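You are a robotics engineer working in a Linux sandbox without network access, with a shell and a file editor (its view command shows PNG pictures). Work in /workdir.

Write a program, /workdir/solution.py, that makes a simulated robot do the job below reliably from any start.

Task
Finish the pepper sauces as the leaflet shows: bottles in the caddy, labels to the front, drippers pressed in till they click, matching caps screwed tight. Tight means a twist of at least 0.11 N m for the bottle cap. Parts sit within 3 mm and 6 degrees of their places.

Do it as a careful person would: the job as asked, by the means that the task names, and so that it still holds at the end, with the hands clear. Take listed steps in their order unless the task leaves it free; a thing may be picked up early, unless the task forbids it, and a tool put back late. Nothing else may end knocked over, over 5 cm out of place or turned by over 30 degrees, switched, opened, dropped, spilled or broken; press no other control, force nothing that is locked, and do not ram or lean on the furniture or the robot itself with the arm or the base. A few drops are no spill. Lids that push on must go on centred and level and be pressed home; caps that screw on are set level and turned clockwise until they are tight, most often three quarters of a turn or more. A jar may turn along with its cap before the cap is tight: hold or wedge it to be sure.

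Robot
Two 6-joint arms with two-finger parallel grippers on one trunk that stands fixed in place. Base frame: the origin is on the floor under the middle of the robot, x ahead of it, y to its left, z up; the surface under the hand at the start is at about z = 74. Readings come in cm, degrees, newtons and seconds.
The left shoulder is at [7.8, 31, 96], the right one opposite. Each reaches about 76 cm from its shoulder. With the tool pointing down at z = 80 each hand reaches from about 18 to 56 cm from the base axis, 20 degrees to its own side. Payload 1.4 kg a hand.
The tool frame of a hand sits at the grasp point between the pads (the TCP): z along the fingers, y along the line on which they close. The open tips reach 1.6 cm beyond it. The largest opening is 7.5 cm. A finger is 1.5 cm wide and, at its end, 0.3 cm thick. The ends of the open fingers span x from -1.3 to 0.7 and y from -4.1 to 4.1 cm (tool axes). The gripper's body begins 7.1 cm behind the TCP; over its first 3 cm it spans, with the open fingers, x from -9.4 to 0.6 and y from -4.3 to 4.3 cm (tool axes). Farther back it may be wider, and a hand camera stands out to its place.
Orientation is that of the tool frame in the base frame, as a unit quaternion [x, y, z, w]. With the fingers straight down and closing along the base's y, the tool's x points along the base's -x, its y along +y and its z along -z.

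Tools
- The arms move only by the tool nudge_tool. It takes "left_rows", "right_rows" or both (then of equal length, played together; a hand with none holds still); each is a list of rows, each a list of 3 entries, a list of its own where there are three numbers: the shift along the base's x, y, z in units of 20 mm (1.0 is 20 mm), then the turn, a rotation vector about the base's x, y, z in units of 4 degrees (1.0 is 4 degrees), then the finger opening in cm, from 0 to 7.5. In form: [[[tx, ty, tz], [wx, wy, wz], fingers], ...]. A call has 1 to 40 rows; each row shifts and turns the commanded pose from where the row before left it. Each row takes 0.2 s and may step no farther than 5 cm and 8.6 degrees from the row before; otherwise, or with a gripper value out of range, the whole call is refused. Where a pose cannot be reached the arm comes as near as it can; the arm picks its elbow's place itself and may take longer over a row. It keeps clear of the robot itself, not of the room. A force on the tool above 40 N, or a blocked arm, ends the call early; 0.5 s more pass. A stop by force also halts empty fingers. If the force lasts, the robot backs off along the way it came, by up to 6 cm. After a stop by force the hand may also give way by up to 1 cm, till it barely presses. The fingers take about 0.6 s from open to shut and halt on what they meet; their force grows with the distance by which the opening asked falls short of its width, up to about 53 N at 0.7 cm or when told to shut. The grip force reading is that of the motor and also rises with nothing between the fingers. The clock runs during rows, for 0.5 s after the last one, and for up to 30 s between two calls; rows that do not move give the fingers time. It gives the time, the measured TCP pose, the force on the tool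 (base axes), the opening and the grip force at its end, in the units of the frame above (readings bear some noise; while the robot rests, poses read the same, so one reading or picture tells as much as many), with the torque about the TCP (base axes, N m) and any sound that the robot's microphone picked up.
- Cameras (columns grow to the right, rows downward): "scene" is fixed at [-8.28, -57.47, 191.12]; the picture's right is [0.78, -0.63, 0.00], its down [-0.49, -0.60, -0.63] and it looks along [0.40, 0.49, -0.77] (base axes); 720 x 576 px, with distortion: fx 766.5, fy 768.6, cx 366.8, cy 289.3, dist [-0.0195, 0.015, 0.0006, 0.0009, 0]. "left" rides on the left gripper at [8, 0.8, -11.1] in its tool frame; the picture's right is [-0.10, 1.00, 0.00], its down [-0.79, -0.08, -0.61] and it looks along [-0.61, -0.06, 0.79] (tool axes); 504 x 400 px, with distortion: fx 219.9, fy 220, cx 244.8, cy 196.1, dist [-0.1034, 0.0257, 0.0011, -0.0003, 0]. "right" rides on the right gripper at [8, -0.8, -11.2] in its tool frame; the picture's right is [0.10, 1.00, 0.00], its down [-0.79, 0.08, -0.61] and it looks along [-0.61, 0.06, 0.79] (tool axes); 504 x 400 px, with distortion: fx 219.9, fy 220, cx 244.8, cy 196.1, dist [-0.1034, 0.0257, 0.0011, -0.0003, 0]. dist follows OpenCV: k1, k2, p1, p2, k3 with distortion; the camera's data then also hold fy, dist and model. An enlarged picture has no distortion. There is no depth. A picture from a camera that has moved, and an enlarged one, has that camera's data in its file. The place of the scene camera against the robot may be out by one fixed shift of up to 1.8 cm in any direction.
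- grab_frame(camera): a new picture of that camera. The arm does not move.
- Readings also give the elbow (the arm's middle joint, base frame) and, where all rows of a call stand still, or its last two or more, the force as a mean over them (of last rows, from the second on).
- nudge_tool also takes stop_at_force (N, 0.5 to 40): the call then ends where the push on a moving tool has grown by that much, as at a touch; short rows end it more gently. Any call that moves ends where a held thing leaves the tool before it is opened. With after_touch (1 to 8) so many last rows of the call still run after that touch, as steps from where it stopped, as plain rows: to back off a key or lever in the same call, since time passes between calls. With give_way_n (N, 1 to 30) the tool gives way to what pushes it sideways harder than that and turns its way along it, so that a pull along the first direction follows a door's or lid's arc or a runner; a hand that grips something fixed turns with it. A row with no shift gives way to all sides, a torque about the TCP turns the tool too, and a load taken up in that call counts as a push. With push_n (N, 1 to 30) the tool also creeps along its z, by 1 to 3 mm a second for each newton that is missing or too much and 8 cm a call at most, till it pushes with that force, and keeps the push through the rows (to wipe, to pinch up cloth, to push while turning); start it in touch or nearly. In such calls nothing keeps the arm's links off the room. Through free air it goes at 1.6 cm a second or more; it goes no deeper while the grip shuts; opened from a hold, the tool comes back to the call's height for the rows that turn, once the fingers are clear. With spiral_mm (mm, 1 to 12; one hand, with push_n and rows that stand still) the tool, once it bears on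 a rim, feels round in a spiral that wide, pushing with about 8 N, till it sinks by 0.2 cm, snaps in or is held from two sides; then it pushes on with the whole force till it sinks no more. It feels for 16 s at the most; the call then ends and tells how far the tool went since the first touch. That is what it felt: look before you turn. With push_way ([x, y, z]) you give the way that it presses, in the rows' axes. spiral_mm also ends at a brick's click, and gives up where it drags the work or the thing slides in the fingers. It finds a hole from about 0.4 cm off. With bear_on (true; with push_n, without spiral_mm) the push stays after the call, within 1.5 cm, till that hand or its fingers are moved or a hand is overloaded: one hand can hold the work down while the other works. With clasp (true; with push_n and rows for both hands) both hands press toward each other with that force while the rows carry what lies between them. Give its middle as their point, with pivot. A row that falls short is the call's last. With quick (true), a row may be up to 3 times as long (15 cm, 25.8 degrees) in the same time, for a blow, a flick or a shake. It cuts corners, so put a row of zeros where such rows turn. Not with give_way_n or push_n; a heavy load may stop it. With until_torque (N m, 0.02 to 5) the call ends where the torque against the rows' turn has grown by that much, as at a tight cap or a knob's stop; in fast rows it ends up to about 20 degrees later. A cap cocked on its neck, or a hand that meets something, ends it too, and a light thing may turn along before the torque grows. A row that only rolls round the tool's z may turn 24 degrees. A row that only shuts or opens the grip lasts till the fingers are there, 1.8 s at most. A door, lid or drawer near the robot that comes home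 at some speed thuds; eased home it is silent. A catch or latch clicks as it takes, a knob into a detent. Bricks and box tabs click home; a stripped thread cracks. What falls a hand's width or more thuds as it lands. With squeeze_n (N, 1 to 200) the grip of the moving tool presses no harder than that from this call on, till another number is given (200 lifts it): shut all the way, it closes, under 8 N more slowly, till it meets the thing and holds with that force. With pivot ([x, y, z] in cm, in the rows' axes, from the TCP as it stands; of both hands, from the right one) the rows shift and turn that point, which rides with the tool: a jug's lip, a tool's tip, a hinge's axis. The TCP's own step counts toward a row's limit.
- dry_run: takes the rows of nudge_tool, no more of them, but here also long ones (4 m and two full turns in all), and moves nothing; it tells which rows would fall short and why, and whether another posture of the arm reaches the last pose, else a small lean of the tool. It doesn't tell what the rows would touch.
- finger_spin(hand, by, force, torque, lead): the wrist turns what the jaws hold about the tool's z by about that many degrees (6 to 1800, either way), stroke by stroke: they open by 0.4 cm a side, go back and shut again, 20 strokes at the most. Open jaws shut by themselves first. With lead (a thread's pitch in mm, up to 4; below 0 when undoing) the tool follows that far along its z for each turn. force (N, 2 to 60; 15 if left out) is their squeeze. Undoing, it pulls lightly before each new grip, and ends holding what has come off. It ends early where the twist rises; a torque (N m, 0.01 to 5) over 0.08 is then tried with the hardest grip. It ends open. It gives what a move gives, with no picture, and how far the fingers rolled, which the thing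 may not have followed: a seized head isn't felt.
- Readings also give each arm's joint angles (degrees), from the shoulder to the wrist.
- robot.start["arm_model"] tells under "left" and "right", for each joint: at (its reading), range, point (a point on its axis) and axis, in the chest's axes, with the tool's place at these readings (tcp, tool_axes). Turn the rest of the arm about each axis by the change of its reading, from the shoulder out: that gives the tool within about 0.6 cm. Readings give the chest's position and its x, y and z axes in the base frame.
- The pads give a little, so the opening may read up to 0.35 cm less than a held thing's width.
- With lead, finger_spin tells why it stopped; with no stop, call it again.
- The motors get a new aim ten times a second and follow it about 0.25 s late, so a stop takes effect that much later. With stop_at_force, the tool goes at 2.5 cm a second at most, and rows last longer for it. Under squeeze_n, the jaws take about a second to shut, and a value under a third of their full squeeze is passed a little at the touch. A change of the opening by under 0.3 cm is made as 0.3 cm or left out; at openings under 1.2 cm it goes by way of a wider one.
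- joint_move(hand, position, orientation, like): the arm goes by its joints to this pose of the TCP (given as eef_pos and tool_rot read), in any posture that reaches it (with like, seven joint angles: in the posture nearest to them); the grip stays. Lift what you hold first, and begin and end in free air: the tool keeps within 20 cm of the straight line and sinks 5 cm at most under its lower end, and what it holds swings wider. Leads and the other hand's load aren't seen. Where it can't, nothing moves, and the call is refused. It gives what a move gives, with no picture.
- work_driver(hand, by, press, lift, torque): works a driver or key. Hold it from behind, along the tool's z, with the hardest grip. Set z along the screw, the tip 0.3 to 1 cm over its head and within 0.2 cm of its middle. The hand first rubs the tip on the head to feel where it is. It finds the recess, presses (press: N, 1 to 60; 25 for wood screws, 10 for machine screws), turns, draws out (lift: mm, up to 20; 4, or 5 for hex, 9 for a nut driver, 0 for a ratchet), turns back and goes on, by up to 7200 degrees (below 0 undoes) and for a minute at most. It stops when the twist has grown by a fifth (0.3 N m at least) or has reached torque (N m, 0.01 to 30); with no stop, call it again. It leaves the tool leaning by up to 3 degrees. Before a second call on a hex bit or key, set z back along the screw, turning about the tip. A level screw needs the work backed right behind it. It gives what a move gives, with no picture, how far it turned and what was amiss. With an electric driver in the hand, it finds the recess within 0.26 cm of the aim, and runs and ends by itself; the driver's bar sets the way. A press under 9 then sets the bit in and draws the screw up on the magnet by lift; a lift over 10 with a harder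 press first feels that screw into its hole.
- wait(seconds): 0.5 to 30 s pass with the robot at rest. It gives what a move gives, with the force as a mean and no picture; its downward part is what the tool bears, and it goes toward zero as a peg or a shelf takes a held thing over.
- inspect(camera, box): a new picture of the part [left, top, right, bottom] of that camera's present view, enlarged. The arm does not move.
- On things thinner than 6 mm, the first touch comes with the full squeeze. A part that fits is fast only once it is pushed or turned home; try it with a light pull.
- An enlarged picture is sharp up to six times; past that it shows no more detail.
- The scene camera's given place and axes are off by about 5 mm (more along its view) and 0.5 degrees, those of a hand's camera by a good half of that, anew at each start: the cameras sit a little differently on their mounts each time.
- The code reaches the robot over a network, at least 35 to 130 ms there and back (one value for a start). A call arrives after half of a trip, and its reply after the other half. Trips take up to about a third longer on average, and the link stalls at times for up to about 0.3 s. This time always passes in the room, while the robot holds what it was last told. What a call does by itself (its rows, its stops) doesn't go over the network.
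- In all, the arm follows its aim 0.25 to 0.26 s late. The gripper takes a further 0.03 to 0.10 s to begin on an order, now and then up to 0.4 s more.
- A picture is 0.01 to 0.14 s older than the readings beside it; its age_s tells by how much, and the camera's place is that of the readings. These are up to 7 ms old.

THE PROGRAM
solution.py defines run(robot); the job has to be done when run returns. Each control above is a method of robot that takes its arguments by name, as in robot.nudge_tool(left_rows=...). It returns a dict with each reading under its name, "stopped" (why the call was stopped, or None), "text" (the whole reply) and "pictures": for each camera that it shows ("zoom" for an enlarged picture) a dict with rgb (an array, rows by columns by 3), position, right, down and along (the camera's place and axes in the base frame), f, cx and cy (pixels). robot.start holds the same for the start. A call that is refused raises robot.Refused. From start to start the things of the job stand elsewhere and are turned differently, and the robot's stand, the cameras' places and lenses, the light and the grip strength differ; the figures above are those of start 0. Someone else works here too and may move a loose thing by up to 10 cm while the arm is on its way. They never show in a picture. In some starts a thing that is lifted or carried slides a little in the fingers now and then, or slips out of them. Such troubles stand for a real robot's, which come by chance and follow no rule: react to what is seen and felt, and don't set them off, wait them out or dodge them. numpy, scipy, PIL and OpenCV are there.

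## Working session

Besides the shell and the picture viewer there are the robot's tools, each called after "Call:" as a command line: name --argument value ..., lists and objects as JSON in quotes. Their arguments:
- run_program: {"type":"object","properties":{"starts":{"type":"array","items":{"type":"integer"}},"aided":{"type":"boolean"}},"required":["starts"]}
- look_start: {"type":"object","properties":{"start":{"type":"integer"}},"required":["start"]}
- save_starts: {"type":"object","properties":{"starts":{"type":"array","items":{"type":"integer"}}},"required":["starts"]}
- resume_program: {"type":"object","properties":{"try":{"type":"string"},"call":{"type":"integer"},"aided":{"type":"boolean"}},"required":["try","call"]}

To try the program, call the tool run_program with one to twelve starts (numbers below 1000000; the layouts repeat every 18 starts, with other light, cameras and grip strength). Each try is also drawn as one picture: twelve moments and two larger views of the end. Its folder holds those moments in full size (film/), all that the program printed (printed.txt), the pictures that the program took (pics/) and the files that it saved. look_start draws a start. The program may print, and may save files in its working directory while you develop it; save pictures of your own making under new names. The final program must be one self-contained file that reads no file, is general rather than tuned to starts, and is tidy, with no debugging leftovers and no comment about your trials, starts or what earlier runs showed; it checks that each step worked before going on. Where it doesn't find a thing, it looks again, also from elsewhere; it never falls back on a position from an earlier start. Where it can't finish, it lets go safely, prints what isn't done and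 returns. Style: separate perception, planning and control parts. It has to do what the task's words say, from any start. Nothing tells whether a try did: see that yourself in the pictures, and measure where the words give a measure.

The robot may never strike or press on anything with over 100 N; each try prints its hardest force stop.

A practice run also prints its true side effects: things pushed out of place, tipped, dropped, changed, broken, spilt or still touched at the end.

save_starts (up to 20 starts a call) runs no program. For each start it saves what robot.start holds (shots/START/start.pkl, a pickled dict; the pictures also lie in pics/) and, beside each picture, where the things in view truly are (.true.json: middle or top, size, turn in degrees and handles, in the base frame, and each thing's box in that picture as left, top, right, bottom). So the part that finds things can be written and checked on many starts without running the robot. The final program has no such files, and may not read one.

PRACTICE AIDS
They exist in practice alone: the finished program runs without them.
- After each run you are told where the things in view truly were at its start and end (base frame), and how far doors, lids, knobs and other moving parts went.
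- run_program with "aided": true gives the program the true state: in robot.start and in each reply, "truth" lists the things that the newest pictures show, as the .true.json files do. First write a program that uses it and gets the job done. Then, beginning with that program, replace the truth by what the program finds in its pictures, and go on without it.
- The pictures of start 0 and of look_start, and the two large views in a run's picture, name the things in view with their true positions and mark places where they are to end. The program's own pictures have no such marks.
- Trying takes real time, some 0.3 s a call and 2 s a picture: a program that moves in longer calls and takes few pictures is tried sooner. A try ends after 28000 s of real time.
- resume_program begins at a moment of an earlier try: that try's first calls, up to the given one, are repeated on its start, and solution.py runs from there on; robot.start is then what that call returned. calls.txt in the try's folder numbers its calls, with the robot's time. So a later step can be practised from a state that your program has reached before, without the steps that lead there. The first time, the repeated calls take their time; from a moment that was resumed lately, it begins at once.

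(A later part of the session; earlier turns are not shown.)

```bash
cd /workdir/dev; cat trace.py; cat lg.sh pl.sh; ls ../runs | tail -22; sed -n 1,60p ../runs/046_start176/log.txt | cut -c1-220
```

```text
# ---- development tracing (not part of the final program) ----
import time as _time; _t0=_time.time()
import pickle as _pk, collections as _co, traceback as _tb, builtins as _bi
from PIL import Image as _Im
np.set_printoptions(precision=2,suppress=True,linewidth=200)
_log=open('log.txt','w'); _S=dict(n=0,calls=0,clock=0,job=None,text='',truth={},force=None); _ring=_co.deque(maxlen=10)
def LOG(*a): _bi.print('[%d %.0f]'%(_S['calls'],_time.time()-_t0),*a,file=_log,flush=True)
_said=set()
def print(*a):
    LOG('PRINT',*a); t=' '.join(str(x) for x in a)[:110]
    if t not in _said and len(_said)<5: _said.add(t); _bi.print(t)
def _draw(view,shape,frame,others,name):
    im=view.rgb.copy()
    im[cv2.morphologyEx(view.blind,cv2.MORPH_GRADIENT,np.ones((2,2),np.uint8))>0]=(90,90,255)
    for p in view.project(apply(frame,visible_edges(view,shape,frame,others)[0])): cv2.circle(im,(int(round(p[0])),int(round(p[1]))),0,(0,255,255),-1)
    cv2.putText(im,name,(4,14),0,0.5,(255,255,255),1); return im
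def _nm(s):
    return [k for k,v in globals().items() if v is s and k.isupper()] or ['LIES[%s][%d]'%(_nm(s.kind)[0],LIES[s.kind].index(s))]
def _dump():
    while _ring:
        n,view,shape,guess,fit,others,wood,vf=_ring.popleft(); view.frame=vf
        nm=_nm(shape)
        _Im.fromarray(_draw(view,shape,fit.frame,others,'%d sh%.2f'%(n,fit.share))).save('v%04d.jpg'%n,quality=90)
        _pk.dump(dict(rgb=cv2.imencode('.png',view.rgb)[1],f=view.f,centre=view.centre,frame=view.frame,blind=cv2.imencode('.png',view.blind)[1],wood=wood,T=fit.frame,guess=guess,shape=nm,others=[(_nm(s),f) for s,f in others]),open('k%04d.pkl'%n,'wb'))
_last={}
_fe=fit_edges
def fit_edges(view,shape,guess,slack,others=(),*a,**k):
    f=_fe(view,shape,guess,slack,others,*a,**k); _last.update(view=view,shape=shape,guess=guess,fit=f,others=others); return f
def _note(arm,view,shape,guess,fit,others):
    _S['n']+=1; _ring.append((_S['n'],view,shape,guess,fit,others,arm.wood if arm else None,view.frame))
    if ALL: _dump()
ALL=False
_ex=Scene.examine
def _examine(self,view,thing,guess,*a):
    f=_ex(self,view,thing,guess,*a); arm=min(_S['job'].arms,key=lambda a:norm(place_of(a.pose@a.mount)-view.eye))
    _note(arm,view,thing.shape,guess,f,self.around(thing,f.frame))
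    LOG('  v%d examine'%_S['n'],arm.side[0],thing.name+(' L%d'%thing.shape.lean if thing.shape.lean else ''),'r%.1f sc %.2f sh %.2f n %d'%(a[0],f.score,f.share,f.count),'at',place_of(f.frame),'moved',place_of(f.frame-guess),'yaw %.1f tilt %.1f'%(yaw_of(f.frame),tilt_of(f.frame)),'err',arm.error.round(1))
    return f
Scene.examine=_examine
_cu=Crew.close_up
for _n in ('track_held','track_standing'):
    def _mk(f):
        def g(*a): r=f(*a); _last['fit']=r; return r
        return g
    setattr(Scene,_n,_mk(getattr(Scene,_n)))
def _close(self,arm,thing,*a,**k):
    g=thing.pose; ok=_cu(self,arm,thing,*a,**k); f=_last['fit']; _note(arm,_last['view'],_last['shape'],g,f,_last['others'])
    held=thing.carrier is arm
    LOG('  v%d close'%_S['n'],thing.name,'held' if held else '',ok,'sh %.2f n %d'%(f.share,f.count),'moved',place_of(f.frame-g),'turn',turn_of(f.frame@inv(g)).round(1),'tilt %.1f'%tilt_of(f.frame),'local',place_of(thing.local))
    return ok
Crew.close_up=_close
_tk=Arm.take
def _take(self,reply):
    _tk(self,reply); _S['clock']=reply['clock']; _S['force']=np.array(reply[self.side+'_force'])
    ex=[l[:140] for l in reply['text'].split('\n') if 'heard' in l]
    if reply['stopped'] or ex: LOG('    reply',(reply['stopped'] or '')[:70],ex,'force',_S['force'],'width',self.width)
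Arm.take=_take
def _wrap(cls,name,show=lambda self,r,*a,**k:'',before=False):
    f=getattr(cls,name)
    def g(self,*a,**k):
        if before: LOG(name,*[getattr(x,'name',getattr(x,'side',x if isinstance(x,str) else '')) for x in a])
        r=f(self,*a,**k); s=show(self,r,*a,**k)
        if s: LOG('   ',name,s)
        return r
    setattr(cls,name,g)
def _hp(T): return '%s h%.0f t%.0f'%(place_of(T).round(1),wrap(heading_of(T)),tilt_of(T))
for _n in 'press_home rescue survey put_caddy_back set_bottle set_dripper set_cap tighten pick put_down slide read_front visit find_again insert check_seated finish'.split(): _wrap(Job,_n,before=True)
_wrap(Crew,'travel',lambda s,r,arm,T:arm.side[0]+' '+_hp(T)+' miss %s'%arm.miss(T,np.zeros(3))[:3])
_wrap(Arm,'settle',lambda s,r,T,point=(0,0,0),**k:'' if r else 'missed %s'%s.miss(T,np.array(point,float)))
_wrap(Arm,'grip',lambda s,r,*a:'%s -> %.2f at %s'%(a,r,_hp(s.pose)))
_wrap(Arm,'sweep',lambda s,r,T,*a,**k:'%d %s miss %s F %s'%(r[0][-1],' '.join('%.0f'%(100*t) for t in r[1]),s.miss(T[r[0][-1]],np.zeros(3)),_S['force']))
_wrap(Job,'tighten',lambda s,r,c:'TURNED %.0f'%c.turned)
_wrap(Planner,'way_back',lambda s,r,A,T,tol,ig:tol!=0.45 and 'from %s %.0f goal %s %.0f '%(place_of(s.scene.caddy.pose),yaw_of(s.scene.caddy.pose),place_of(T),yaw_of(T))+(r and '%s %s by %s %.0f'%(r[0].side,_hp(s.scene.caddy.pose@r[2]),place_of(r[3][-1]),yaw_of(r[3][-1])) or 'none'))
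_sk=Arm.sink
def _sink(s,d,p):
    z=s.pose[2,3]; c=_S['calls']; _sk(s,d,p); LOG('    SINK %s want %.2f got %.2f calls %d F %s'%(s.load.name,d,z-s.pose[2,3],_S['calls']-c,s.force))
Arm.sink=_sink
_pr=Arm.press
def _press(s,p):
    T=s.pose; c=_S['calls']; r=_pr(s,p); LOG('    PRESS',r,'calls',_S['calls']-c,'F',s.force,'moved',-s.miss(T,p),'t%.0f'%tilt_of(T)); return r
Arm.press=_press
_wrap(Arm,'push',lambda s,r,T:'miss %s F %s'%(s.miss(T[-1],FINGERTIP*UP),s.force))
_hv=Job.hover
def _hover(s,arm,holder,entry,h,a):
    c=_S['calls']; r=_hv(s,arm,holder,entry,h,a); th=arm.load; d=apply(th.pose,th.shape.bottom)-apply(holder.pose@entry,th.shape.bottom); w=arm.arc(apply(th.local,th.shape.bottom))
    LOG('    HOVER %s h%.2f %s calls %d at entry %s z %.2f tilt %.1f'%(th.name,h,r,_S['calls']-c,((d+w*d[2])@about_z(heading_of(arm.pose)))[:2],d[2],tilt_of(th.pose))); return r
Job.hover=_hover
_he=Job.has_entered
def _ent(th,holder,entry):
    r=_he(th,holder,entry); LOG('    ENTERED',th.name,r,place_of(th.pose-holder.pose@entry),'tilt %.1f'%tilt_of(th.pose))
    if not r: _dump()
    return r
Job.has_entered=staticmethod(_ent)
_cal=Arm.calibrate
def _calib(s):
    n=len(s.stands); _cal(s)
    if len(s.stands)>n: LOG('    calibrate',s.side,s.calibrated,place_of(s.mount-s.given_mount),[len(x) for x in s.sightings],['%.4f'%consensus(x)[1] for x in s.sightings if x])
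Arm.calibrate=_calib
_wrap(Scene,'shows_drippers',lambda s,r,*a:str(r))
_wrap(Scene,'read_faces',lambda s,r,v,t:str(t.faces))
_wrap(Job,'survey',lambda s,r:'edge %.1f'%s.scene.near_edge)
_wrap(Planner,'grasp',lambda s,r,t,*a:r and '%.1f %s %s'%(r[0],r[1].side,_hp(t.pose@r[2])))
_wrap(Planner,'stopover',lambda s,r,*a:'L%d %s %.0f short %.0f'%(r[0].lean,place_of(r[1]),yaw_of(r[1]),r[2]))
_wrap(Scene,'identify',lambda s,r,v,t,*a:'%s L%d sh %.2f sc %.2f'%(t.name,t.shape.lean,r.share,r.score))
_wrap(Planner,'stroke',lambda s,r,t:r and '%s t%.0f %.0f %.0f'%(r[0].side,r[1],r[2][0],r[2][-1]))
_wrap(Planner,'slide_grip',lambda s,r,T:'to %s %.0f strain %.1f '%(place_of(T),yaw_of(T),s.strain(T))+(r and '%s %s'%(r[0].side,_hp(s.scene.caddy.pose@r[2])) or 'none'))
_rec=Job.recover
def _recover(self,t): LOG('RECOVER',t,''.join(_tb.format_list(_tb.extract_tb(t.__traceback__)[1:])).count('\n') and [f.name+':%d'%f.lineno for f in _tb.extract_tb(t.__traceback__) if f.name!='g']); _dump(); return _rec(self,t)
Job.recover=_recover
_ji=Job.__init__
def _init(self,robot):
    _S['job']=self
    class P:
        start=robot.start; Refused=robot.Refused
        def __getattr__(_,n):
            def call(**k):
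                _S['calls']+=1; return getattr(robot,n)(**k)
            return call
    _ji(self,P())
Job.__init__=_init
_run=run
def run(robot):
    try: _run(robot)
    except Exception:
        LOG(_tb.format_exc()); _dump(); raise
    finally: _bi.print('wall %.0f cpu %.0f fits %d'%(_time.time()-_t0,_time.process_time(),_S['n']))
#!/bin/bash
# key lines of a run's log
grep -v " examine \| close \|read_faces\| travel \|^\[[0-9]* [0-9]*s\] visit\| roll \| lower \|calibrate.*False" $1/log.txt | cut -c1-${2:-170}
#!/bin/bash
cd /workdir/dev; A=("$@"); H=$(( (${#A[@]}+1)/2 ))
(OMP_NUM_THREADS=1 python3 plan.py ${A[@]:0:$H} > /tmp/p0.txt 2>&1 & OMP_NUM_THREADS=1 python3 plan.py ${A[@]:$H} > /tmp/p1.txt 2>&1; wait); cat /tmp/p0.txt /tmp/p1.txt
042_start163
043_start159
044_start0
045_start169
045_start170
045_start171
045_start172
045_start173
045_start174
045_start175
045_start176
045_start177
045_start178
045_start179
045_start180
046_start164
046_start169
046_start172
046_start173
046_start175
046_start176
046_start180
[0 0] survey
[1 1]     calibrate left False [-0.22  0.34  0.45] [1, 1] ['inf', 'inf']
[2 2]     travel l [ 27.  30. 102.] h0 t6 miss [ 0.03 -0.14 -0.1 ]
[3 2]     calibrate right False [-0.15  0.37  0.34] [1, 1] ['inf', 'inf']
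[4 4]     travel r [ 27. -30. 102.] h0 t6 miss [ 0.01 -0.16 -0.04]
[5 5]     calibrate left True [-0.23  0.34  0.46] [2, 2] ['0.0010', '0.0009']
[6 5]     calibrate right True [-0.16  0.37  0.36] [2, 2] ['0.0010', '0.0009']
[7 6]     travel l [ 27.  30. 102.] h0 t6 miss [ 0.    0.05 -0.16]
[9 12]   v1 examine l caddy r8.0 sc 0.99 sh 0.83 n 239 at [44.18 10.02 71.45] moved [ 1.97 -2.64 -2.55] yaw 120.8 tilt 5.0 err [0. 0. 0. 0. 0. 0.]
[10 14]   v2 examine l caddy r0.6 sc 0.99 sh 0.96 n 597 at [44.37  9.91 71.21] moved [ 0.19 -0.11 -0.24] yaw 120.7 tilt 4.6 err [0. 0. 0. 0. 0. 0.]
[10 14]     read_faces [0. 0.]
[11 15]   v3 examine l green bottle r5.0 sc 0.93 sh 0.91 n 150 at [60.35 29.96 73.51] moved [-2.07  0.03 -0.49] yaw -7.7 tilt 0.9 err [-3.1 -3.2 -0.5 -0.   0.   0.6]
[12 20]   v4 examine l green bottle r0.6 sc 0.93 sh 0.83 n 218 at [59.99 29.89 73.85] moved [-0.36 -0.06  0.34] yaw -8.7 tilt 0.1 err [-3.1 -3.2 -0.5 -0.   0.   0.6]
[12 20]     read_faces [0. 0. 0. 1.]
[13 22]   v5 examine l yellow bottle r5.0 sc 0.97 sh 0.94 n 106 at [41.69 36.7  73.19] moved [ 1.31 -0.07 -0.81] yaw 67.1 tilt 1.2 err [-3.1 -3.2 -0.5 -0.   0.   0.7]
[14 26]   v6 examine l yellow bottle r0.6 sc 0.97 sh 0.83 n 163 at [41.52 36.68 73.48] moved [-0.17 -0.02  0.3 ] yaw 66.2 tilt 0.9 err [-3.1 -3.2 -0.5 -0.   0.   0.7]
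[14 26]     read_faces [ 0.  0. -1.  1.]
[15 28]   v7 examine l red bottle r5.0 sc 0.82 sh 0.93 n 155 at [40.   28.86 73.66] moved [-0.6   0.17 -0.34] yaw 9.4 tilt 0.8 err [-3.1 -3.5 -0.5 -0.   0.   0.8]
[16 30]   v8 examine l red bottle r0.6 sc 0.83 sh 0.90 n 249 at [39.86 28.88 73.93] moved [-0.14  0.02  0.27] yaw 9.2 tilt 0.5 err [-3.1 -3.5 -0.5 -0.   0.   0.8]
[16 30]     read_faces [0. 0. 0. 1.]
[17 31]   v9 examine l dripper rest r8.0 sc 1.00 sh 0.99 n 121 at [ 45.64 -18.64  74.2 ] moved [-0.15 -0.01  0.2 ] yaw 81.1 tilt 0.1 err [-3.3 -3.6 -0.5 -0.   0.   0.8]
[18 32]   v10 examine l dripper rest r0.6 sc 1.00 sh 0.98 n 196 at [ 45.72 -18.77  74.11] moved [ 0.08 -0.13 -0.09] yaw 80.8 tilt 0.3 err [-3.3 -3.6 -0.5 -0.   0.   0.8]
[18 32]     shows_drippers True
[19 33]   v11 examine l green cap r5.0 sc 0.99 sh 0.99 n 132 at [ 56.59 -27.39  74.19] moved [-0.87  0.94  0.19] yaw 0.0 tilt 0.3 err [-3.2 -3.5 -0.5 -0.   0.   0.8]
[20 34]   v12 examine l green cap r0.6 sc 0.99 sh 0.98 n 134 at [ 56.58 -27.34  74.21] moved [-0.01  0.05  0.02] yaw 0.0 tilt 0.2 err [-3.2 -3.5 -0.5 -0.   0.   0.8]
[21 35]   v13 examine l yellow cap r5.0 sc 0.99 sh 0.97 n 127 at [ 52.75 -10.9   74.04] moved [-0.62  0.45  0.04] yaw -0.0 tilt 0.3 err [-3.2 -3.5 -0.5 -0.   0.   0.8]
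[22 36]   v14 examine l yellow cap r0.6 sc 0.99 sh 0.97 n 140 at [ 52.75 -10.9   74.04] moved [-0.   -0.   -0.01] yaw -0.0 tilt 0.3 err [-3.2 -3.5 -0.5 -0.   0.   0.8]
[23 37]   v15 examine l red cap r5.0 sc 1.00 sh 0.97 n 118 at [ 64.77 -11.03  74.07] moved [-0.86  0.55  0.07] yaw -0.0 tilt 0.2 err [-3.2 -3.4 -0.5 -0.   0.   0.8]
[24 38]   v16 examine l red cap r0.6 sc 1.00 sh 0.96 n 117 at [ 64.8  -11.05  74.05] moved [ 0.03 -0.02 -0.02] yaw -0.0 tilt 0.2 err [-3.2 -3.4 -0.5 -0.   0.   0.8]
[24 38] visit green bottle
[25 41]     travel l [52.5 29.9 92.8] h-0 t30 miss [0.19 0.04 0.12]
[26 42]   v17 examine l green bottle r3.0 sc 0.92 sh 0.89 n 164 at [60.25 31.26 73.87] moved [ 0.26  1.37 -0.06] yaw -5.4 tilt 0.9 err [-3.2 -3.4 -0.5 -0.   0.   0.8]
[26 42]     read_faces [0. 0. 0. 2.]
[26 42] visit yellow bottle
[27 44]     travel l [37.9 36.  94.1] h11 t15 miss [-0.05 -0.07  0.1 ]
[28 45]   v18 examine l yellow bottle r3.0 sc 0.94 sh 0.89 n 176 at [40.87 36.9  74.01] moved [-0.87  0.23  0.33] yaw 69.0 tilt 0.4 err [-3.1 -3.4 -2.1 -0.  -0.2  0.8]
[28 45]     read_faces [ 0.  0. -2.  1.]
[28 45] visit red bottle
[29 47]     travel l [36.  28.9 94.4] h-2 t15 miss [-0.12 -0.02 -0.04]
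[30 48]   v19 examine l red bottle r3.0 sc 0.78 sh 0.91 n 175 at [40.01 29.01 73.97] moved [0.12 0.27 0.  ] yaw 11.0 tilt 0.4 err [-3.2 -3.5 -2.1  0.1 -0.2  0.8]
[30 48]     read_faces [0. 0. 0. 2.]
[30 48] visit dripper rest
[31 50]     travel l [ 27.  30. 102.] h0 t6 miss [-0.02 -0.   -0.05]
[32 52]     travel r [ 41.2 -20.   92.2] h16 t15 miss [ 0.04 -0.05  0.1 ]
[33 53]   v20 examine r dripper rest r3.0 sc 1.00 sh 1.00 n 155 at [ 49.24 -17.23  74.5 ] moved [3.55 1.5  0.45] yaw 79.9 tilt 3.7 err [0. 0. 0. 0. 0. 0.]
[33 53] visit green cap
[34 56]     travel r [ 52.7 -27.5  90.3] h3 t15 miss [-0.07  0.29 -0.14]
[35 57]   v21 examine r green cap r3.0 sc 1.00 sh 0.88 n 144 at [ 59.78 -26.19  74.19] moved [3.23 1.13 0.11] yaw 0.0 tilt 1.4 err [ 0.   2.4  0.   0.   0.  -0.1]
[35 57] visit yellow cap
[36 59]     travel r [ 49.1 -12.4  90.3] h22 t15 miss [ 0.14 -0.33 -0.12]
[37 59]   v22 examine r yellow cap r3.0 sc 0.99 sh 0.87 n 148 at [54.61 -8.94 74.2 ] moved [1.87 1.99 0.17] yaw 0.0 tilt 0.5 err [ 0.5  3.3  0.3 -0.2 -0.1 -0.1]
[37 59] visit red cap
[38 61]     travel r [ 57.7 -13.4  88.8] h18 t30 miss [-0.28  0.15 -0.23]
[39 62]   v23 examine r red cap r3.0 sc 1.00 sh 0.95 n 139 at [66.64 -8.88 74.64] moved [1.84 2.18 0.6 ] yaw 0.0 tilt 1.4 err [ 0.5  3.5  0.4 -0.4 -0.3 -0.2]
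[39 62] visit caddy
[40 65]     travel r [ 27. -30. 102.] h0 t6 miss [0.16 0.04 0.21]
[41 67]     travel l [42.1 10.6 93.4] h-28 t15 miss [ 0.01 -0.   -0.07]
[42 70]   v24 examine l caddy r3.0 sc 0.99 sh 0.88 n 382 at [47.64  8.88 74.6 ] moved [1.42 0.48 0.58] yaw 122.9 tilt 0.4 err [-3.3 -3.6 -2.1  0.1 -0.3  0.8]
[42 70]     read_faces [0. 0.]
[43 73]     travel l [ 30.  10. 102.] h0 t10 miss [-0.03 -0.07 -0.02]
```

```bash
cd /workdir/dev; cat src/b_perception.py src/b_scene.py
```

```text
# ======================================================================================
# Perception: colour masks, coarse matching and edge fitting of the known shapes
# ======================================================================================

USUAL_WOOD = np.array([0.15, 0.26, 5.12])


def chroma(rgb):
    """Log red over green, log green over blue, and log brightness."""
    log = np.log(cv2.GaussianBlur(rgb, (0, 0), 0.8).astype(np.float32) + 8)
    return np.dstack([log[..., 0] - log[..., 1], log[..., 1] - log[..., 2], log.mean(2)])


def camera_pose(picture):
    axes = np.array([picture["right"], picture["down"], picture["along"]]).T
    return pose(picture["position"], Rotation.from_matrix(axes).as_matrix())


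class View:
    """A picture without distortion and the pose of its camera. Colours count from the table's wood."""

    def __init__(self, picture, frame, wood=USUAL_WOOD):
        self.rgb, self.frame = np.ascontiguousarray(picture["rgb"]), frame
        self.f, self.centre = float(picture["f"]), np.array([picture["cx"], picture["cy"]], float)
        self.size = np.array(self.rgb.shape[1::-1])
        self.blind = np.zeros(self.rgb.shape[:2], np.uint8)
        if "dist" in picture:
            lens = np.array([[self.f, 0, self.centre[0]], [0, self.f, self.centre[1]], [0, 0, 1]])
            raw = lens.copy()
            raw[1, 1] = picture.get("fy", self.f)
            self.rgb = cv2.undistort(self.rgb, raw, np.asarray(picture["dist"], float), None, lens)
        self.log = np.log(self.rgb.astype(np.float32) + 20)
        self.tint = chroma(self.rgb) - np.asarray(wood, np.float32)

    @property
    def eye(self):
        return self.frame[:3, 3]

    def project(self, points):
        local = (np.asarray(points) - self.eye) @ self.frame[:3, :3]
        return self.f * local[..., :2] / np.maximum(local[..., 2:], 0.5) + self.centre

    def ray(self, pixels):
        flat = (np.asarray(pixels, float) - self.centre) / self.f
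        return np.concatenate([flat, np.ones(flat.shape[:-1] + (1,))], -1) @ self.frame[:3, :3].T

    def on_level(self, pixels, z):
        ray = self.ray(pixels)
        return self.eye + ray * (z - self.eye[2]) / np.minimum(ray[..., 2:], -1e-3)

    def lookup(self, image, points):
        """The image's values at points in space, and which of the points are in open view."""
        pixels = np.rint(self.project(points)).astype(int)
        inside = ((pixels >= 3) & (pixels < self.size - 3)).all(-1)
        x, y = np.moveaxis(np.clip(pixels, 0, self.size - 1), -1, 0)
        return image[y, x], inside & (self.blind[y, x] == 0)

    def silhouette(self, shape, frame, glass=1):
        image = np.zeros(self.blind.shape, np.uint8)
        for loft in shape.solids:
            rings = np.clip(self.project(apply(frame @ shape.tipping, loft.rings)), -5000, 5000)
            for band in zip(rings[:-1], rings[1:]):
                hull = cv2.convexHull(np.rint(np.vstack(band)).astype(np.int32))
                cv2.fillConvexPoly(image, hull, glass if loft.glass else 1)
        return image

    def in_sight(self, points, others):
        """Which of the points are in open view, with none of the other things before them."""
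        toward = (self.eye - points) / norm(self.eye - points, axis=1, keepdims=True)
        sight, seen = points[:, None] + toward[:, None] * np.linspace(0.3, 18, 36)[:, None], self.lookup(self.blind, points)[1]
        for shape, frame in others:
            seen &= ~(shape.depth(apply(inv(frame), sight)) > -0.1).any(1)
        return seen

    def hidden(self, shape, frame, others):
        """Where the hand, or others of the things that stand nearer, hide a shape."""
        hidden, distance = self.blind > 0, norm(apply(frame, shape.middle) - self.eye)
        for other, other_frame in others:
            if norm(apply(other_frame, other.middle) - self.eye) < distance:
                hidden |= self.silhouette(other, other_frame) > 0
        return hidden

    def mask(self, colour):
        a, b, light = np.moveaxis(self.tint, 2, 0)
        if colour == "green":
            olive = (a < 0) & (b > 0.2) & ((b < 0.55) | (light < -0.6))
            return olive | (a < -0.19) & (b > -0.08) & (a < b - 0.3)
        if colour == "yellow":
            return (a > -0.15) & (a < 0.36) & (b > 0.28) & (b > 1.8 * a + 0.12) & ~self.mask("green")
        if colour == "red":
            return (a > 0.33) & (b < 0.9 * a - 0.27)
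        if colour == "brown":
            return (a > 0.09) & (a < 0.55) & (b > 0.9 * a - 0.27) & (b < 1.2 * a + 0.07)
        if colour == "white":
            return (a < -0.03) & (a > -0.25) & (b < -0.07) & (light > -0.75)
        if colour == "wood":
            return (np.abs(a - 0.01) < 0.08) & (b > -0.1) & (b < 0.2) & (light > -0.9)
        return (a > -0.17) & (a < 0.08) & (b > -0.35) & (b < 0.15)      # paper, in any light


def wood_colour(view):
    """The table's colour for this camera, from the stretch of it in front of the robot that is not overexposed."""
    stretch = grid(range(25, 60), range(-40, 40), [TABLE])
    tint, seen = view.lookup(view.tint, stretch)
    seen &= view.lookup(view.rgb, stretch)[0].max(1) < 250
    wood = tint[seen & (np.abs(tint[:, 0]) < 0.15) & (np.abs(tint[:, 1] - 0.03) < 0.16) & (tint[:, 2] > -0.8)]
    return USUAL_WOOD + (np.median(wood, 0) if len(wood) > 40 else 0)


def table_edge(view, nearest):
    """How near to the robot the picture shows unbroken table, going back from x = `nearest`."""
    wood = view.mask("wood") & (view.tint[..., 2] > -0.5)
    for x in np.arange(nearest, 12, -0.5):
        values, seen = view.lookup(wood, grid([x], range(-20, 21), [TABLE]))
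        if seen.sum() < 12 or values[seen].mean() < 0.6:
            break
        nearest = x
    return nearest


def visible_edges(view, shape, frame, others, spacing=4.0):
    """Points along the shape's edges that nothing hides, with the edges' directions."""
    eye = apply(inv(frame), view.eye)
    starts, ends = shape.edges(eye)
    lengths = norm(view.project(apply(frame, ends)) - view.project(apply(frame, starts)), axis=1).clip(1e-6, 2000)
    run = np.r_[0, np.cumsum(lengths)]
    at = np.arange(spacing / 2, run[-1], spacing)
    index = np.searchsorted(run, at) - 1
    along = (ends - starts)[index]
    points = starts[index] + along * ((at - run[index]) / lengths[index])[:, None]
    shown = view.lookup(view.blind, apply(frame, points))[1]
    points, along = points[shown], along[shown]
    toward = (eye - points) / norm(eye - points, axis=1, keepdims=True)
    sight = points[:, None] + toward[:, None] * np.r_[0, np.geomspace(0.1, 14, 30)][:, None]
    hidden = (shape.depth(sight) > 0.03).any(1)
    for other, other_frame in others:
        hidden |= (other.depth(apply(inv(other_frame) @ frame, sight)) > 0.03).any(1)
    return points[~hidden], along[~hidden] / norm(along[~hidden], axis=1, keepdims=True)


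def edge_pixels(view, frame, points, along):
    """Where edge points lie in the picture, and the directions across their edges."""
    pixels = view.project(apply(frame, points))
    tangents = view.project(apply(frame, points + 0.01 * along)) - pixels
    return pixels, tangents[:, ::-1] * [1, -1] / (norm(tangents, axis=1, keepdims=True) + 1e-12)


def edge_strength(slope):
    """A change of colour counts for more than one of brightness, which a shadow also makes."""
    grey = slope.mean(-1, keepdims=True)
    return np.sqrt(grey[..., 0] ** 2 + 3 * ((slope - grey) ** 2).sum(-1))


def profiles(image, pixels, normals, steps):
    """The image across each of the points, averaged a little way along the edge."""
    tangents = normals[:, ::-1] * [1, -1]
    taps = (pixels[:, None, None] + normals[:, None, None] * steps[:, None, None]
            + tangents[:, None, None] * np.arange(-2.0, 3.0)[:, None]).astype(np.float32).reshape(len(pixels), -1, 2)
    values = cv2.remap(np.float32(image), taps[..., 0], taps[..., 1], cv2.INTER_LINEAR, borderMode=cv2.BORDER_REPLICATE)
    return values.reshape(len(pixels), len(steps), 5, -1).mean(2)


def edge_peaks(view, pixels, normals, reach, mask=None, expected=None):
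    """Offsets and strengths of the edges across each point: those of the picture, or those of a
    mask that run the same way round as the expected one's."""
    steps = np.arange(-reach - 3, reach + 4.0)
    slope = gaussian_filter1d(profiles(view.log if mask is None else mask, pixels, normals, steps),
                              1.0, 1, order=1, mode="nearest")
    if mask is None:
        strength = edge_strength(slope)
    else:
        sense = np.rint(np.diff(profiles(expected, pixels, normals, np.array([-2.5, 2.5]))[..., 0]))
        strength = 0.25 * np.maximum(slope[..., 0] * sense, 0)
    before, here, after = strength[:, 2:-4], strength[:, 3:-3], strength[:, 4:-2]
    offsets = steps[3:-3] + 0.5 * (before - after) / np.minimum(before - 2 * here + after, -1e-6)
    return offsets, np.where((here > before) & (here >= after) & (here > 0.012), here, 0)


class Fit:
    """A fitted pose, with the share and the number of the edge points that the picture bears out."""

    def __init__(self, frame, share=0.0, count=0, spread=None):
        self.frame, self.share, self.count, self.score = frame, share, count, 0.0
        self.spread = np.full(6, 9.0) if spread is None else spread

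    def merit(self):
        return self.share + self.score / 2

    @property
    def sure(self):
        return self.share > 0.78 and self.score > 0.45 and self.count > 30


def fit_edges(view, shape, guess, slack, others=(), mask=None, axes=np.eye(4)):
    """Move the shape till its edges lie on the picture's, and first on a mask's outline if one is given.
    `slack` is the doubt in the guess: three shifts along and three turns about the `axes`."""
    axes, rough, reaches = np.kron(np.eye(2), axes[:3, :3]), () if mask is None else (16, 8), (5, 3, 3)
    prior = axes @ np.diag(np.r_[slack[:3], np.radians(slack[3:])] ** -2.0) @ axes.T
    frame = guess
    for stage, reach in enumerate((*rough, *reaches)):
        points, along = visible_edges(view, shape, frame, others)
        if len(points) < 10:
            return Fit(frame)
        pixels, normals = edge_pixels(view, frame, points, along)
        outline = (mask, view.silhouette(shape, frame, glass=0)) if stage < len(rough) else ()
        offsets, strengths = edge_peaks(view, pixels, normals, reach, *outline)
        for width in np.geomspace(0.6 * reach, max(0.25 * reach, 0.7), 4):
            world, middle = apply(frame, points), apply(frame, shape.middle)
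            gaps = offsets - ((view.project(world) - pixels) * normals).sum(1, keepdims=True)
            votes = np.sqrt(np.minimum(strengths / 0.08, 1)) * np.exp(-0.5 * (gaps / width) ** 2)
            best = np.arange(len(points)), votes.argmax(1)
            gap, vote = gaps[best], votes[best]
            local = (world - view.eye) @ view.frame[:3, :3]
            pull = np.c_[normals, -(normals * local[:, :2]).sum(1) / local[:, 2]] * view.f / local[:, 2:]
            pull = pull @ view.frame[:3, :3].T
            jacobian = np.c_[pull, np.cross(world - middle, pull)]
            weighted = jacobian.T * vote / (2 * width) ** 2
            back = np.r_[apply(guess, shape.middle) - middle, np.radians(turn_of(guess @ inv(frame)))]
            normal = weighted @ jacobian + prior
            step = np.linalg.solve(normal, weighted @ gap + prior @ back)
            rotation = turn(np.degrees(step[3:])) @ frame[:3, :3]
            frame = pose(middle + step[:3] - rotation @ shape.middle, rotation)
    good = (vote > 0.1) & (np.abs(gap) < 1.3)
    spread = np.sqrt(np.diag(inv(normal)))
    return Fit(frame, good.mean(), good.sum(), np.r_[spread[:3], np.degrees(spread[3:])])


def match_edges(view, shape, guess, radius, depth, others=()):
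    """Try every place within `radius` across the view and `depth` along it, and give the one at
    which the shape's edges meet the most edges of the picture."""
    points, along = visible_edges(view, shape, guess, others)
    if len(points) < 10:
        return guess
    local, normals = apply(inv(view.frame) @ guess, points), edge_pixels(view, guess, points, along)[1]
    middle = np.median(local, 0)
    scale = min(1.0, 30 * middle[2] / view.f / max(radius, 0.9))
    image = cv2.GaussianBlur(cv2.resize(view.log, None, fx=scale, fy=scale, interpolation=cv2.INTER_AREA), (0, 0), 0.9)
    down, right = np.gradient(image, axis=(0, 1))
    maps = [np.sqrt(np.minimum(edge_strength(right * np.cos(angle) + down * np.sin(angle)) / 0.08, 1))
            for angle in np.arange(8) * np.pi / 8]
    maps = np.array([np.pad(strength - cv2.GaussianBlur(strength, (0, 0), 3.0), 1) for strength in maps], np.float32)
    bins = np.rint(np.arctan2(normals[:, 1], normals[:, 0]) * 8 / np.pi).astype(int) % 8
    across, best = np.linspace(-radius, radius, 2 * int(radius * view.f * scale / middle[2]) + 3), (-np.inf,)
    for farther in np.linspace(-depth, depth, 2 * int(np.ceil(depth / 0.2)) + 1):
        shift = middle * farther / middle[2]
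        moved = (local + shift)[:, None]
        pixels = view.f * (moved[..., :2] + across[:, None]) / np.maximum(moved[..., 2:], 0.5) + view.centre
        x, y = np.moveaxis(np.clip(np.rint((pixels + 0.5) * scale + 0.5).astype(int), 0, np.array(maps.shape[:0:-1]) - 1), -1, 0)
        score = maps[bins[:, None, None], y[:, :, None], x[:, None, :]].mean(0) - 0.02 * np.add.outer(across ** 2, across ** 2) / radius ** 2
        row, column = np.unravel_index(score.argmax(), score.shape)
        best = max(best, (score[row, column], *(shift + [across[column], across[row], 0])))
    return shifted(guess, view.frame[:3, :3] @ best[1:])


def match_mask(view, shape, guess, mask, radius, others=()):
    """Slide the shape over its level, by up to `radius`, to where its silhouette best covers the
    mask and its surroundings do not. Gives the pose and a score from -1 to 1."""
    middle = apply(guess, shape.middle)
    per_cm = view.f / max(norm(middle - view.eye), 1.0)
    evidence, inside = np.where(view.hidden(shape, guess, others), 0, 2.0 * mask - 1), view.silhouette(shape, guess, glass=0)
    scale = min(1.0, 7.0 / per_cm * max(1.0, 3.0 / shape.radius))
    evidence, inside = (cv2.resize(image.astype(np.float32), None, fx=scale, fy=scale, interpolation=cv2.INTER_AREA)
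                        for image in (evidence, inside))
    if inside.sum() < 6:
        return guess, -1.0
    band = 2 * max(2, int(0.25 * np.sqrt(inside.sum()) ** 0.85)) + 1
    around = cv2.dilate(inside, np.ones((band, band))) - inside
    kernel = 0.6 * inside / inside.sum() - 0.4 * around / max(around.sum(), 1)
    x, y, w, h = cv2.boundingRect((kernel != 0).astype(np.uint8))
    pad = int(radius * per_cm * scale) + 1
    window = cv2.copyMakeBorder(evidence, pad, pad, pad, pad, cv2.BORDER_CONSTANT)[y:y + h + 2 * pad, x:x + w + 2 * pad]
    _, score, _, where = cv2.minMaxLoc(cv2.matchTemplate(window, kernel[y:y + h, x:x + w], cv2.TM_CCORR))
< truncated lines 275-329 >
...w.silhouette(other.shape, other.pose), np.ones((5, 5))) > 0] = 0
    mask = cv2.morphologyEx(cv2.morphologyEx(mask, cv2.MORPH_OPEN, np.ones((2, 2))), cv2.MORPH_CLOSE, np.ones((5, 5)))
    count, labels, stats, middles = cv2.connectedComponentsWithStats(mask)
    found = []
    for label in range(1, count):
        frame = thing.shape.resting(view.on_level(middles[label], TABLE + (thing.shape.middle - thing.shape.bottom)[2]))
        area = stats[label, cv2.CC_STAT_AREA]
        if area > 15 and 15 < frame[0, 3] < 80 and abs(frame[1, 3]) < 65:
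            share = area / max(view.silhouette(thing.shape, frame, glass=0).sum(), 1)
            near, far = (cv2.dilate(np.uint8(labels == label), np.ones((size, size))) for size in (5, 13))
            if 0.2 < share < 3 and wood[far > near].mean() > 0.25:
                found.append((abs(np.log(share / 0.8)), frame))
    return [frame for _, frame in sorted(found, key=lambda seed: seed[0])[:3]]


def share_of(view, mask, points, others=()):
    """The share of the points that lie on the mask, of those in plain sight, and the share in plain sight."""
    values, seen = view.lookup(mask, points)[0], view.in_sight(points, others)
    return values[seen].sum() / max(seen.sum(), 1), seen.mean()


def coverage(view, thing, frame, others):
    """How well a thing's colour fills its outline, but for labels and the like, and keeps within it; at most 1.
    A thing that is mostly hidden gets the benefit of the doubt where it is known to be."""
    inside, mask = view.silhouette(thing.shape, frame, glass=0), view.mask(thing.colour)
    distance = norm(apply(frame, thing.shape.middle) - view.eye)
    band = np.ones((2 * int(0.8 * view.f / max(distance, 8)) + 1,) * 2)
    around = (cv2.dilate(inside, band) > inside) & (view.blind == 0)
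    for other in others:
        around &= view.silhouette(*other) == 0
    shown = (inside > 0) & ~view.hidden(thing.shape, frame, others)
    if shown.sum() < 0.2 * inside.sum() + 20:
        return 0.5 if thing.known and apart(frame, thing.pose) < 1.5 else 0.0
    return min(mask[shown].mean() / (0.9 if thing.shape.kind is CAP else 0.7), 1) - mask[around].sum() / (around.sum() + 1)


def hollow_score(view, shape, frame):
    """How well the end of a cap that faces the camera agrees with its pose: the open end is dark within its rim."""
    own = frame @ shape.tipping
    eye, circle_points = apply(inv(own), view.eye), about_z(np.arange(0, 360, 15))[..., 0]
    is_open, end = eye[2] < CAP.middle[2], (eye[2] > CAP.middle[2]) * CAP_TOP * UP
    if shape.kind is not CAP or abs(eye[2] - end[2]) < 0.15 * norm(eye):
        return 0.0
    rim, inside = (view.lookup(view.tint[..., 2], apply(own, end + radius * circle_points))[0] for radius in (1.29, 1.0))
    return np.clip(np.median(rim - inside) - 0.2, -0.15, 0.15) * (1 if is_open else -1)


class Scene:
    """Where the parts are, as last seen."""

    def __init__(self):
        self.caddy, self.rest = Thing("caddy", CADDY, "brown"), Thing("dripper rest", REST, "brown")
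        self.bottles = {colour: Thing(colour + " bottle", BOTTLE, colour) for colour in COLOURS}
        self.caps = {colour: Thing(colour + " cap", CAP, colour) for colour in COLOURS}
        self.drippers = [Thing("dripper", DRIPPER, "white") for _ in COLOURS]
        self.things = [self.caddy, *self.bottles.values(), self.rest, *self.drippers, *self.caps.values()]
        for slot, dripper in enumerate(self.drippers, -1):
            dripper.sit(self.rest, pose([slot * REST_PITCH, 0, REST_TOP]))
        self.near_edge = 60.0

    def loose(self):
        return [thing for thing in self.things if thing.known and thing.carrier is None]

    def missing(self):
        return [thing for thing in self.things if thing.local is None and thing.sought < 2]

    def riders(self, carrier):
        return [thing for thing in self.things if thing.carrier is carrier]

    def pocket(self, colour):
        """Where a bottle belongs in the caddy's frame, with its label toward the caddy's strip; None till the label is found."""
        place, front = pose([(COLOURS.index(colour) - 1) * POCKET_PITCH, 0, POCKET_FLOOR]), self.bottles[colour].front
        return None if front is None else self.caddy.front @ place @ inv(front)

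    def around(self, thing, frame):
        """The shapes and poses of what may hide a thing that stands at `frame`."""
        nearby = [(other.shape, other.pose) for other in self.things
                  if other is not thing and other.known and not other.rides_on(thing)]
        riding = [(rider.shape, frame @ rider.local) for rider in self.riders(thing)]
        riding += [(top.shape, frame @ rider.local @ top.local) for rider in self.riders(thing) for top in self.riders(rider)]
        return riding + [(shape, at) for shape, at in nearby if apart(at, frame) < shape.radius + thing.shape.radius + 14]

    def gap(self, shape, frame, ignore=()):
        """How far a shape at each of some upright poses stays from the loose things."""
        points = np.vstack([apply(other.pose, other.shape.cloud) for other in self.loose() if other not in ignore])
        out = np.abs(apply(inv(frame), points)[..., :2]) - shape.foot[:, :2].max(0)
        return norm(np.maximum(out, 0), axis=-1).min(-1)

    def examine(self, view, thing, guess, radius, yaws, lean):
        """The best fit of an upright thing near a guess, for a camera whose lean is in doubt by `lean`.
        Its `score` tells how well its colour fills its outline. The caddy is fitted together with the bottles in it."""
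        shape, mask = thing.shape, view.mask(thing.colour)
        bottles = self.riders(thing) if shape is CADDY else []
        whole = laden_caddy(tuple(round(bottle.seat[0, 3], 1) for bottle in bottles)) if bottles else shape
        shift = max(1.0, np.radians(lean) * norm(place_of(guess) - view.eye))
        slack = np.array([shift, shift, shift, lean + 1.5, lean + 1.5, 6 if shape.period else 0.1])

        def others(frame):
            return self.around(thing, frame)[len(bottles):]

        def fitted(frame, outline=None):
            if outline is not None:
                fit = fit_edges(view, shape, frame, slack, self.around(thing, frame), outline)
                frame = fit.frame
            if outline is None or bottles:
                fit = fit_edges(view, whole, frame, slack, others(frame))
            fit.score = coverage(view, thing, fit.frame, self.around(thing, fit.frame))
            return fit

        def matched(frame, across, depth):
            return fitted(match_edges(view, whole, frame, across, depth, others(frame)))

        def merit(fit):
            return fit.merit() - 0.03 * (radius < 2) * apart(fit.frame, guess)

        trials = [match_mask(view, shape, guess @ spun(yaw), mask, radius, self.around(thing, guess)) for yaw in yaws]
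        fits = [fitted(frame, mask) for frame, score in sorted(trials, key=lambda trial: -trial[1])[:3] if score > 0.1]
        best = max(fits, key=merit, default=Fit(guess))
        if thing.known and radius < 5 and not best.sure:
            best = max(best, matched(guess, 1.5, 1.0), key=merit)
        start = levelled(best.frame if radius > 2 else guess, shape.middle)
        for yaw in (0, -10, 10, -20, 20)[:5 if shape is BOTTLE else 1]:
            if best.score > 0.4 and (best.share < 0.86 or yaw == 0):
                best = max(best, matched(start @ spun(yaw), 1.0, 1.0), key=merit)
        if shape is CADDY and best.score > 0.4:
            best = max(best, fitted(match_pockets(view, best.frame, self.around(thing, best.frame))), key=merit)
            start = best.frame
            for lengthwise in (-1.2, 1.2, -2.4, 2.4, -3.6, 3.6)[:2 if radius < 2 else 6]:
                best = max(best, matched(start @ pose([lengthwise, 0, 0]), 0.7, 0.7), key=merit)
        return best

    def identify(self, view, thing, guess, radius, lean):
        """The best fit of a thing that may lie any way up. The thing takes on that lie."""
        pixel, found = view.project(apply(guess, thing.shape.middle)), []
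        for shape in LIES[thing.shape.kind]:
            thing.shape, place = shape, view.on_level(pixel, TABLE + (shape.middle - shape.bottom)[2])
            fits = [self.examine(view, thing, shape.resting(place), radius, range(0, shape.period or 1, 15), lean)]
            if shape.period == 360:
                fits.append(self.examine(view, thing, fits[0].frame @ spun(180), 3, (0,), lean))
            found += [(fit.merit() + hollow_score(view, shape, fit.frame), shape, fit) for fit in fits]
        _, thing.shape, fit = max(found, key=lambda one: one[0])
        return fit

    def track_held(self, view, thing, hand):
        """The best fit of a held thing, which may have slid between the pads and pivoted about them.
        While it is all but hidden, it is taken to lie as it did."""
        others = [other for other in self.around(thing, thing.pose) if other[0] is not REST]
        if len(visible_edges(view, thing.shape, thing.pose, others)[0]) < 50:
            return Fit(thing.pose, 0.5)
        slack = np.array([0.4, 0.12, 0.4, 1, 3, 1])
        best = fit_edges(view, thing.shape, thing.pose, slack, others, axes=hand)
        for radius, pivot in itertools.product((0.9, 2.5), (0, 4, -4, 9, -9, 15, -15, 23, -23, 32, -32)):
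            start = hand @ pose(rotation=turn([0, pivot, 0])) @ thing.local
            fit = fit_edges(view, thing.shape, match_edges(view, thing.shape, start, radius, radius / 2, others), slack, others, axes=hand)
            if fit.share > best.share + 0.04 * bool(pivot) and fit.count > max(0.7 * best.count, 30):
                best = fit
            if best.share > (0.88 if radius < 1 and abs(pivot) < 20 else 0.7):
                break
        if thing.shape is not BOTTLE:
            return best
        # A bottle's long edges look the same however far it has slid, so its colour has to tell.
        evidence = np.where(view.hidden(BOTTLE, best.frame, others), 0, 2.0 * view.mask(thing.colour) - 1)
        evidence /= view.silhouette(BOTTLE, best.frame, glass=0).sum() + 1
        starts = best.frame @ pose(-1.35 * UP), *(thing.pose @ pose(np.outer(np.arange(0, 2.8, 0.3), -UP)))
        fits = [best, *(fit_edges(view, BOTTLE, start, slack, others, axes=hand) for start in starts)]
        return max(fits, key=lambda fit: fit.share + (evidence * view.silhouette(BOTTLE, fit.frame, glass=0)).sum() + 0.03 * (fit is best))

    def track_standing(self, view, thing):
        """The best fit of a thing that stands close before the hand. Of a bottle with a dripper in it
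        little shows but faint glass, so that is kept to the height that its pocket gives it."""
        others = [other for other in self.around(thing, thing.pose) if other[0] is not REST]
        if not any(rider.shape is DRIPPER for rider in self.riders(thing)):
            shape = DRIPPER_HEAD if thing.shape is DRIPPER else thing.shape
            fits = []
            for across, depth in ((0.9, 0.5), (1.6, 1.4)):
                guess = match_edges(view, shape, thing.pose, across, depth, others)
                fits.append(fit_edges(view, shape, guess, np.array([0.3, 0.3, 0.3, 0.5, 0.5, 1]), others))
                if fits[0].share > 0.7:
                    break
            return fits[-1] if fits[-1].share > fits[0].share + 0.1 else fits[0]
        others = [other for other in others if other[0] is not DRIPPER or apart(other[1], thing.pose) > 2]
        guess = match_edges(view, PLUGGED, thing.pose, 0.9, 0.25, others)
        neck, level = (apply(frame, BOTTLE_TOP * UP) for frame in (guess, thing.carrier.pose @ thing.seat))
        guess = shifted(guess, view.on_level(view.project(neck), level[2]) - neck)
        return fit_edges(view, PLUGGED, guess, np.array([0.3, 0.3, 0.03, 0.5, 0.5, 1]), others)

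    def stands_free(self, view, thing, frame):
        """Whether the table shows round the foot of a thing, as it does not round a drawing or a part of another."""
        ring = thing.shape.foot * (1 + 1.2 / np.abs(thing.shape.foot).max(0).clip(0.1))
        wood, seen = share_of(view, view.mask("wood"), apply(frame, ring), [(thing.shape, frame), *self.around(thing, frame)])
        middle = apply(frame, thing.shape.middle)
        inside = [(np.abs(apply(inv(other.pose), middle)[:2]) < other.shape.foot[:, :2].max(0) + 0.5).all()
                  for other in self.loose() if other is not thing]
        return wood > 0.45 and seen > 0.1 and not any(inside)

    def shows_drippers(self, view, frame):
        """Whether white shows where the drippers on a rest would be. The caddy's shadow can look much like a bare one."""
        heads = [apply(frame @ rider.seat, DRIPPER_HEAD.cloud) for rider in self.riders(self.rest)]
        white = cv2.dilate(np.uint8(view.mask("white")), np.ones((7, 7)))
        return not heads or share_of(view, white, np.vstack(heads))[0] > 0.3

    def bears_out(self, view, thing, fit, anew, doubt):
        """Whether a fit is that of a thing on the table, for a camera whose height is in doubt by so much.
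        More is asked of a thing that is found anew."""
        leeway = (0.08 if fit.sure else 0.04) * norm(place_of(fit.frame) - view.eye) + 3 * doubt
        if tilt_of(fit.frame) > 12 or abs(apply(fit.frame, thing.shape.bottom)[2] - TABLE) > leeway:
            return False
        if anew and (fit.share < (0.78 if thing.astray and not thing.sought else 0.68) or not self.stands_free(view, thing, fit.frame)):
            return False
        if anew and thing is self.rest and not thing.sought and not self.shows_drippers(view, fit.frame):
            return False
        unmistakable = not anew and fit.share > 0.85 and fit.count > 200 and fit.score > 0.2
        return fit.sure or unmistakable or (fit.score > 0.55 and fit.share > 0.55 and fit.count > 30)

    def face_points(self, thing, side):
        """Where a bottle's label or the caddy's strip would be if this side were its front, and the way it faces."""
        patch = grid(np.linspace(-10, 10, 30), [-4], [1.8, 2.5, 3.2]) if thing is self.caddy else grid(
            np.linspace(-1.1, 1.1, 7), [-2], np.linspace(4.3, 7.2, 9))
        frame = thing.pose @ spun(side * thing.shape.period)
        return apply(frame, patch), -frame[:3, 1]

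    def read_faces(self, view, thing):
        """Add what a picture shows of a bottle's label or of the caddy's strip."""
        others = self.around(thing, thing.pose)
        for side in range(len(thing.faces)):
            points, normal = self.face_points(thing, side)
            toward = view.eye - points.mean(0)
            if normal @ toward > 0.2 * norm(toward):
                paper, seen = share_of(view, view.mask("paper"), points, others)
                plain = share_of(view, view.mask(thing.colour), points, others)[0]
                thing.faces[side] += (seen > 0.4) * seen * (int(paper > 0.4) - int(paper < 0.15 and plain > 0.4))
```

```bash
cd /workdir/dev; for s in 176 169; do echo == $s; ./lg.sh ../runs/046_start$s 200 | grep -n -B14 -A3 "RECOVER" | head -70; done; ls ../runs/046_start176 | head -20; head -c 600 ../runs/046_start176/calls.txt
```

```text
== 176
76-[247 492]     SINK dripper want 1.63 got 1.50 calls 4 F [1.3 3.  7.1]
77-[249 495]     ENTERED dripper False [0.08 0.1  0.68] tilt 0.9
78-[260 513]     settle missed [-0.19 -0.22 -0.84 -0.51  0.48  0.23]
79-[261 514]     HOVER dripper h0.45 False calls 11 at entry [ 0.36 -0.05] z 1.14 tilt 0.5
80-[270 527]     HOVER dripper h0.45 True calls 9 at entry [ 0.07 -0.01] z 0.82 tilt 0.5
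81-[277 538]     SINK dripper want 1.63 got 1.56 calls 7 F [-4.  -3.7  1.3]
82-[279 541]     ENTERED dripper False [0.12 0.15 0.76] tilt 0.5
83-[290 558]     HOVER dripper h0.45 False calls 10 at entry [ 0.11 -0.07] z 0.27 tilt 0.5
84-[300 572]     settle missed [-0.02  0.08 -0.21 -0.43  0.18  0.28]
85-[301 573]     HOVER dripper h0.45 True calls 11 at entry [-0.05 -0.08] z 0.74 tilt 0.8
86-[306 581]     SINK dripper want 1.55 got 0.92 calls 5 F [0.7 1.9 7. ]
87-[308 584]     ENTERED dripper False [-0.13 -0.25  0.81] tilt 1.2
88-[309 586]     ENTERED dripper False [-0.16 -0.35  1.18] tilt 1.0
89-[309 586] PRINT Starting over: the dripper does not go into its place
90:[309 586] RECOVER the dripper does not go into its place ['attempt:2302', 'set_dripper:2198', 'insert:2139']
91-[312 590] set_dripper green
92-[312 591] insert right green bottle 
93-[324 616]     HOVER dripper h1.80 False calls 10 at entry [0.13 0.19] z 1.59 tilt 0.6
== 169
122-[364 718] check_seated dripper right
123-[365 718] set_dripper red
124-[365 720]     grasp 2.5 right [ 39.8 -17.8  77.4] h108 t12
125-[365 723]     grasp 2.5 right [ 39.8 -17.8  77.4] h108 t12
126-[365 723] pick right dripper 
127-[380 745]     grip (0, 30) -> 1.83 at [ 39.6 -17.5  77.3] h109 t13
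128-[382 748] insert right red bottle 
129-[392 772]     HOVER dripper h1.80 False calls 8 at entry [-0.37 -0.04] z 1.85 tilt 0.6
130-[404 796]     HOVER dripper h0.90 False calls 12 at entry [0.   0.17] z 0.80 tilt 1.5
131-[414 811]     settle missed [-0.13  0.01  0.01 -0.27  1.29  0.  ]
132-[415 812]     HOVER dripper h0.45 False calls 11 at entry [-0.17 -0.11] z 0.32 tilt 1.2
133-[418 816]     reply stopped in row 5 (right hand): the arm was blocked; the commanded pose [] force [-0.7 -0.5 -0.2] width 1.82
134-[418 816]     ENTERED dripper False [0.93 0.91 3.82] tilt 6.3
135-[418 817] PRINT Starting over: the right arm was stopped: stopped in row 5 (right hand): the arm was blocked; the commanded pose is now the measured one
136:[418 817] RECOVER the right arm was stopped: stopped in row 5 (right hand): the arm was blocked; the commanded pose is now the measured one ['attempt:2302', 'set_dripper:2198', 'insert:2131', '<genexp
137-[420 819] set_dripper red
138-[420 819] put_down right red bottle 
139-[420 824]     stopover L0 [31.54 11.63 74.81] 0 short 0
calls.txt
film
film.png
k0083.pkl
k0084.pkl
k0085.pkl
k0086.pkl
k0087.pkl
k0088.pkl
k0089.pkl
k0090.pkl
k0091.pkl
k0092.pkl
k0093.pkl
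k0094.pkl
k0095.pkl
k0096.pkl
k0097.pkl
k0098.pkl
k0099.pkl
1 0.1 s inspect
2 3.1 s nudge_tool
3 3.2 s inspect
4 6.4 s nudge_tool
5 6.4 s inspect
6 6.5 s inspect
7 7.9 s nudge_tool
8 7.9 s inspect
9 8.0 s inspect
10 9.8 s inspect
11 10.7 s inspect
12 11.1 s inspect
13 12.4 s inspect
14 12.9 s inspect
15 14.2 s inspect
16 14.7 s inspect
17 15.1 s inspect
18 15.5 s inspect
19 15.9 s inspect
20 16.2 s inspect
21 16.6 s inspect
22 16.9 s inspect
23 17.2 s inspect
24 17.5 s inspect
25 22.3 s nudge_tool
26 22.3 s inspect
27 26.1 s nudge_tool
28 26.2 s inspect
29 29.1 s nudge_tool
30 29.1 s inspect
31 32.4 s nudge_tool
32 36.0 s nudge_tool
33 36.0 s inspect
3
```

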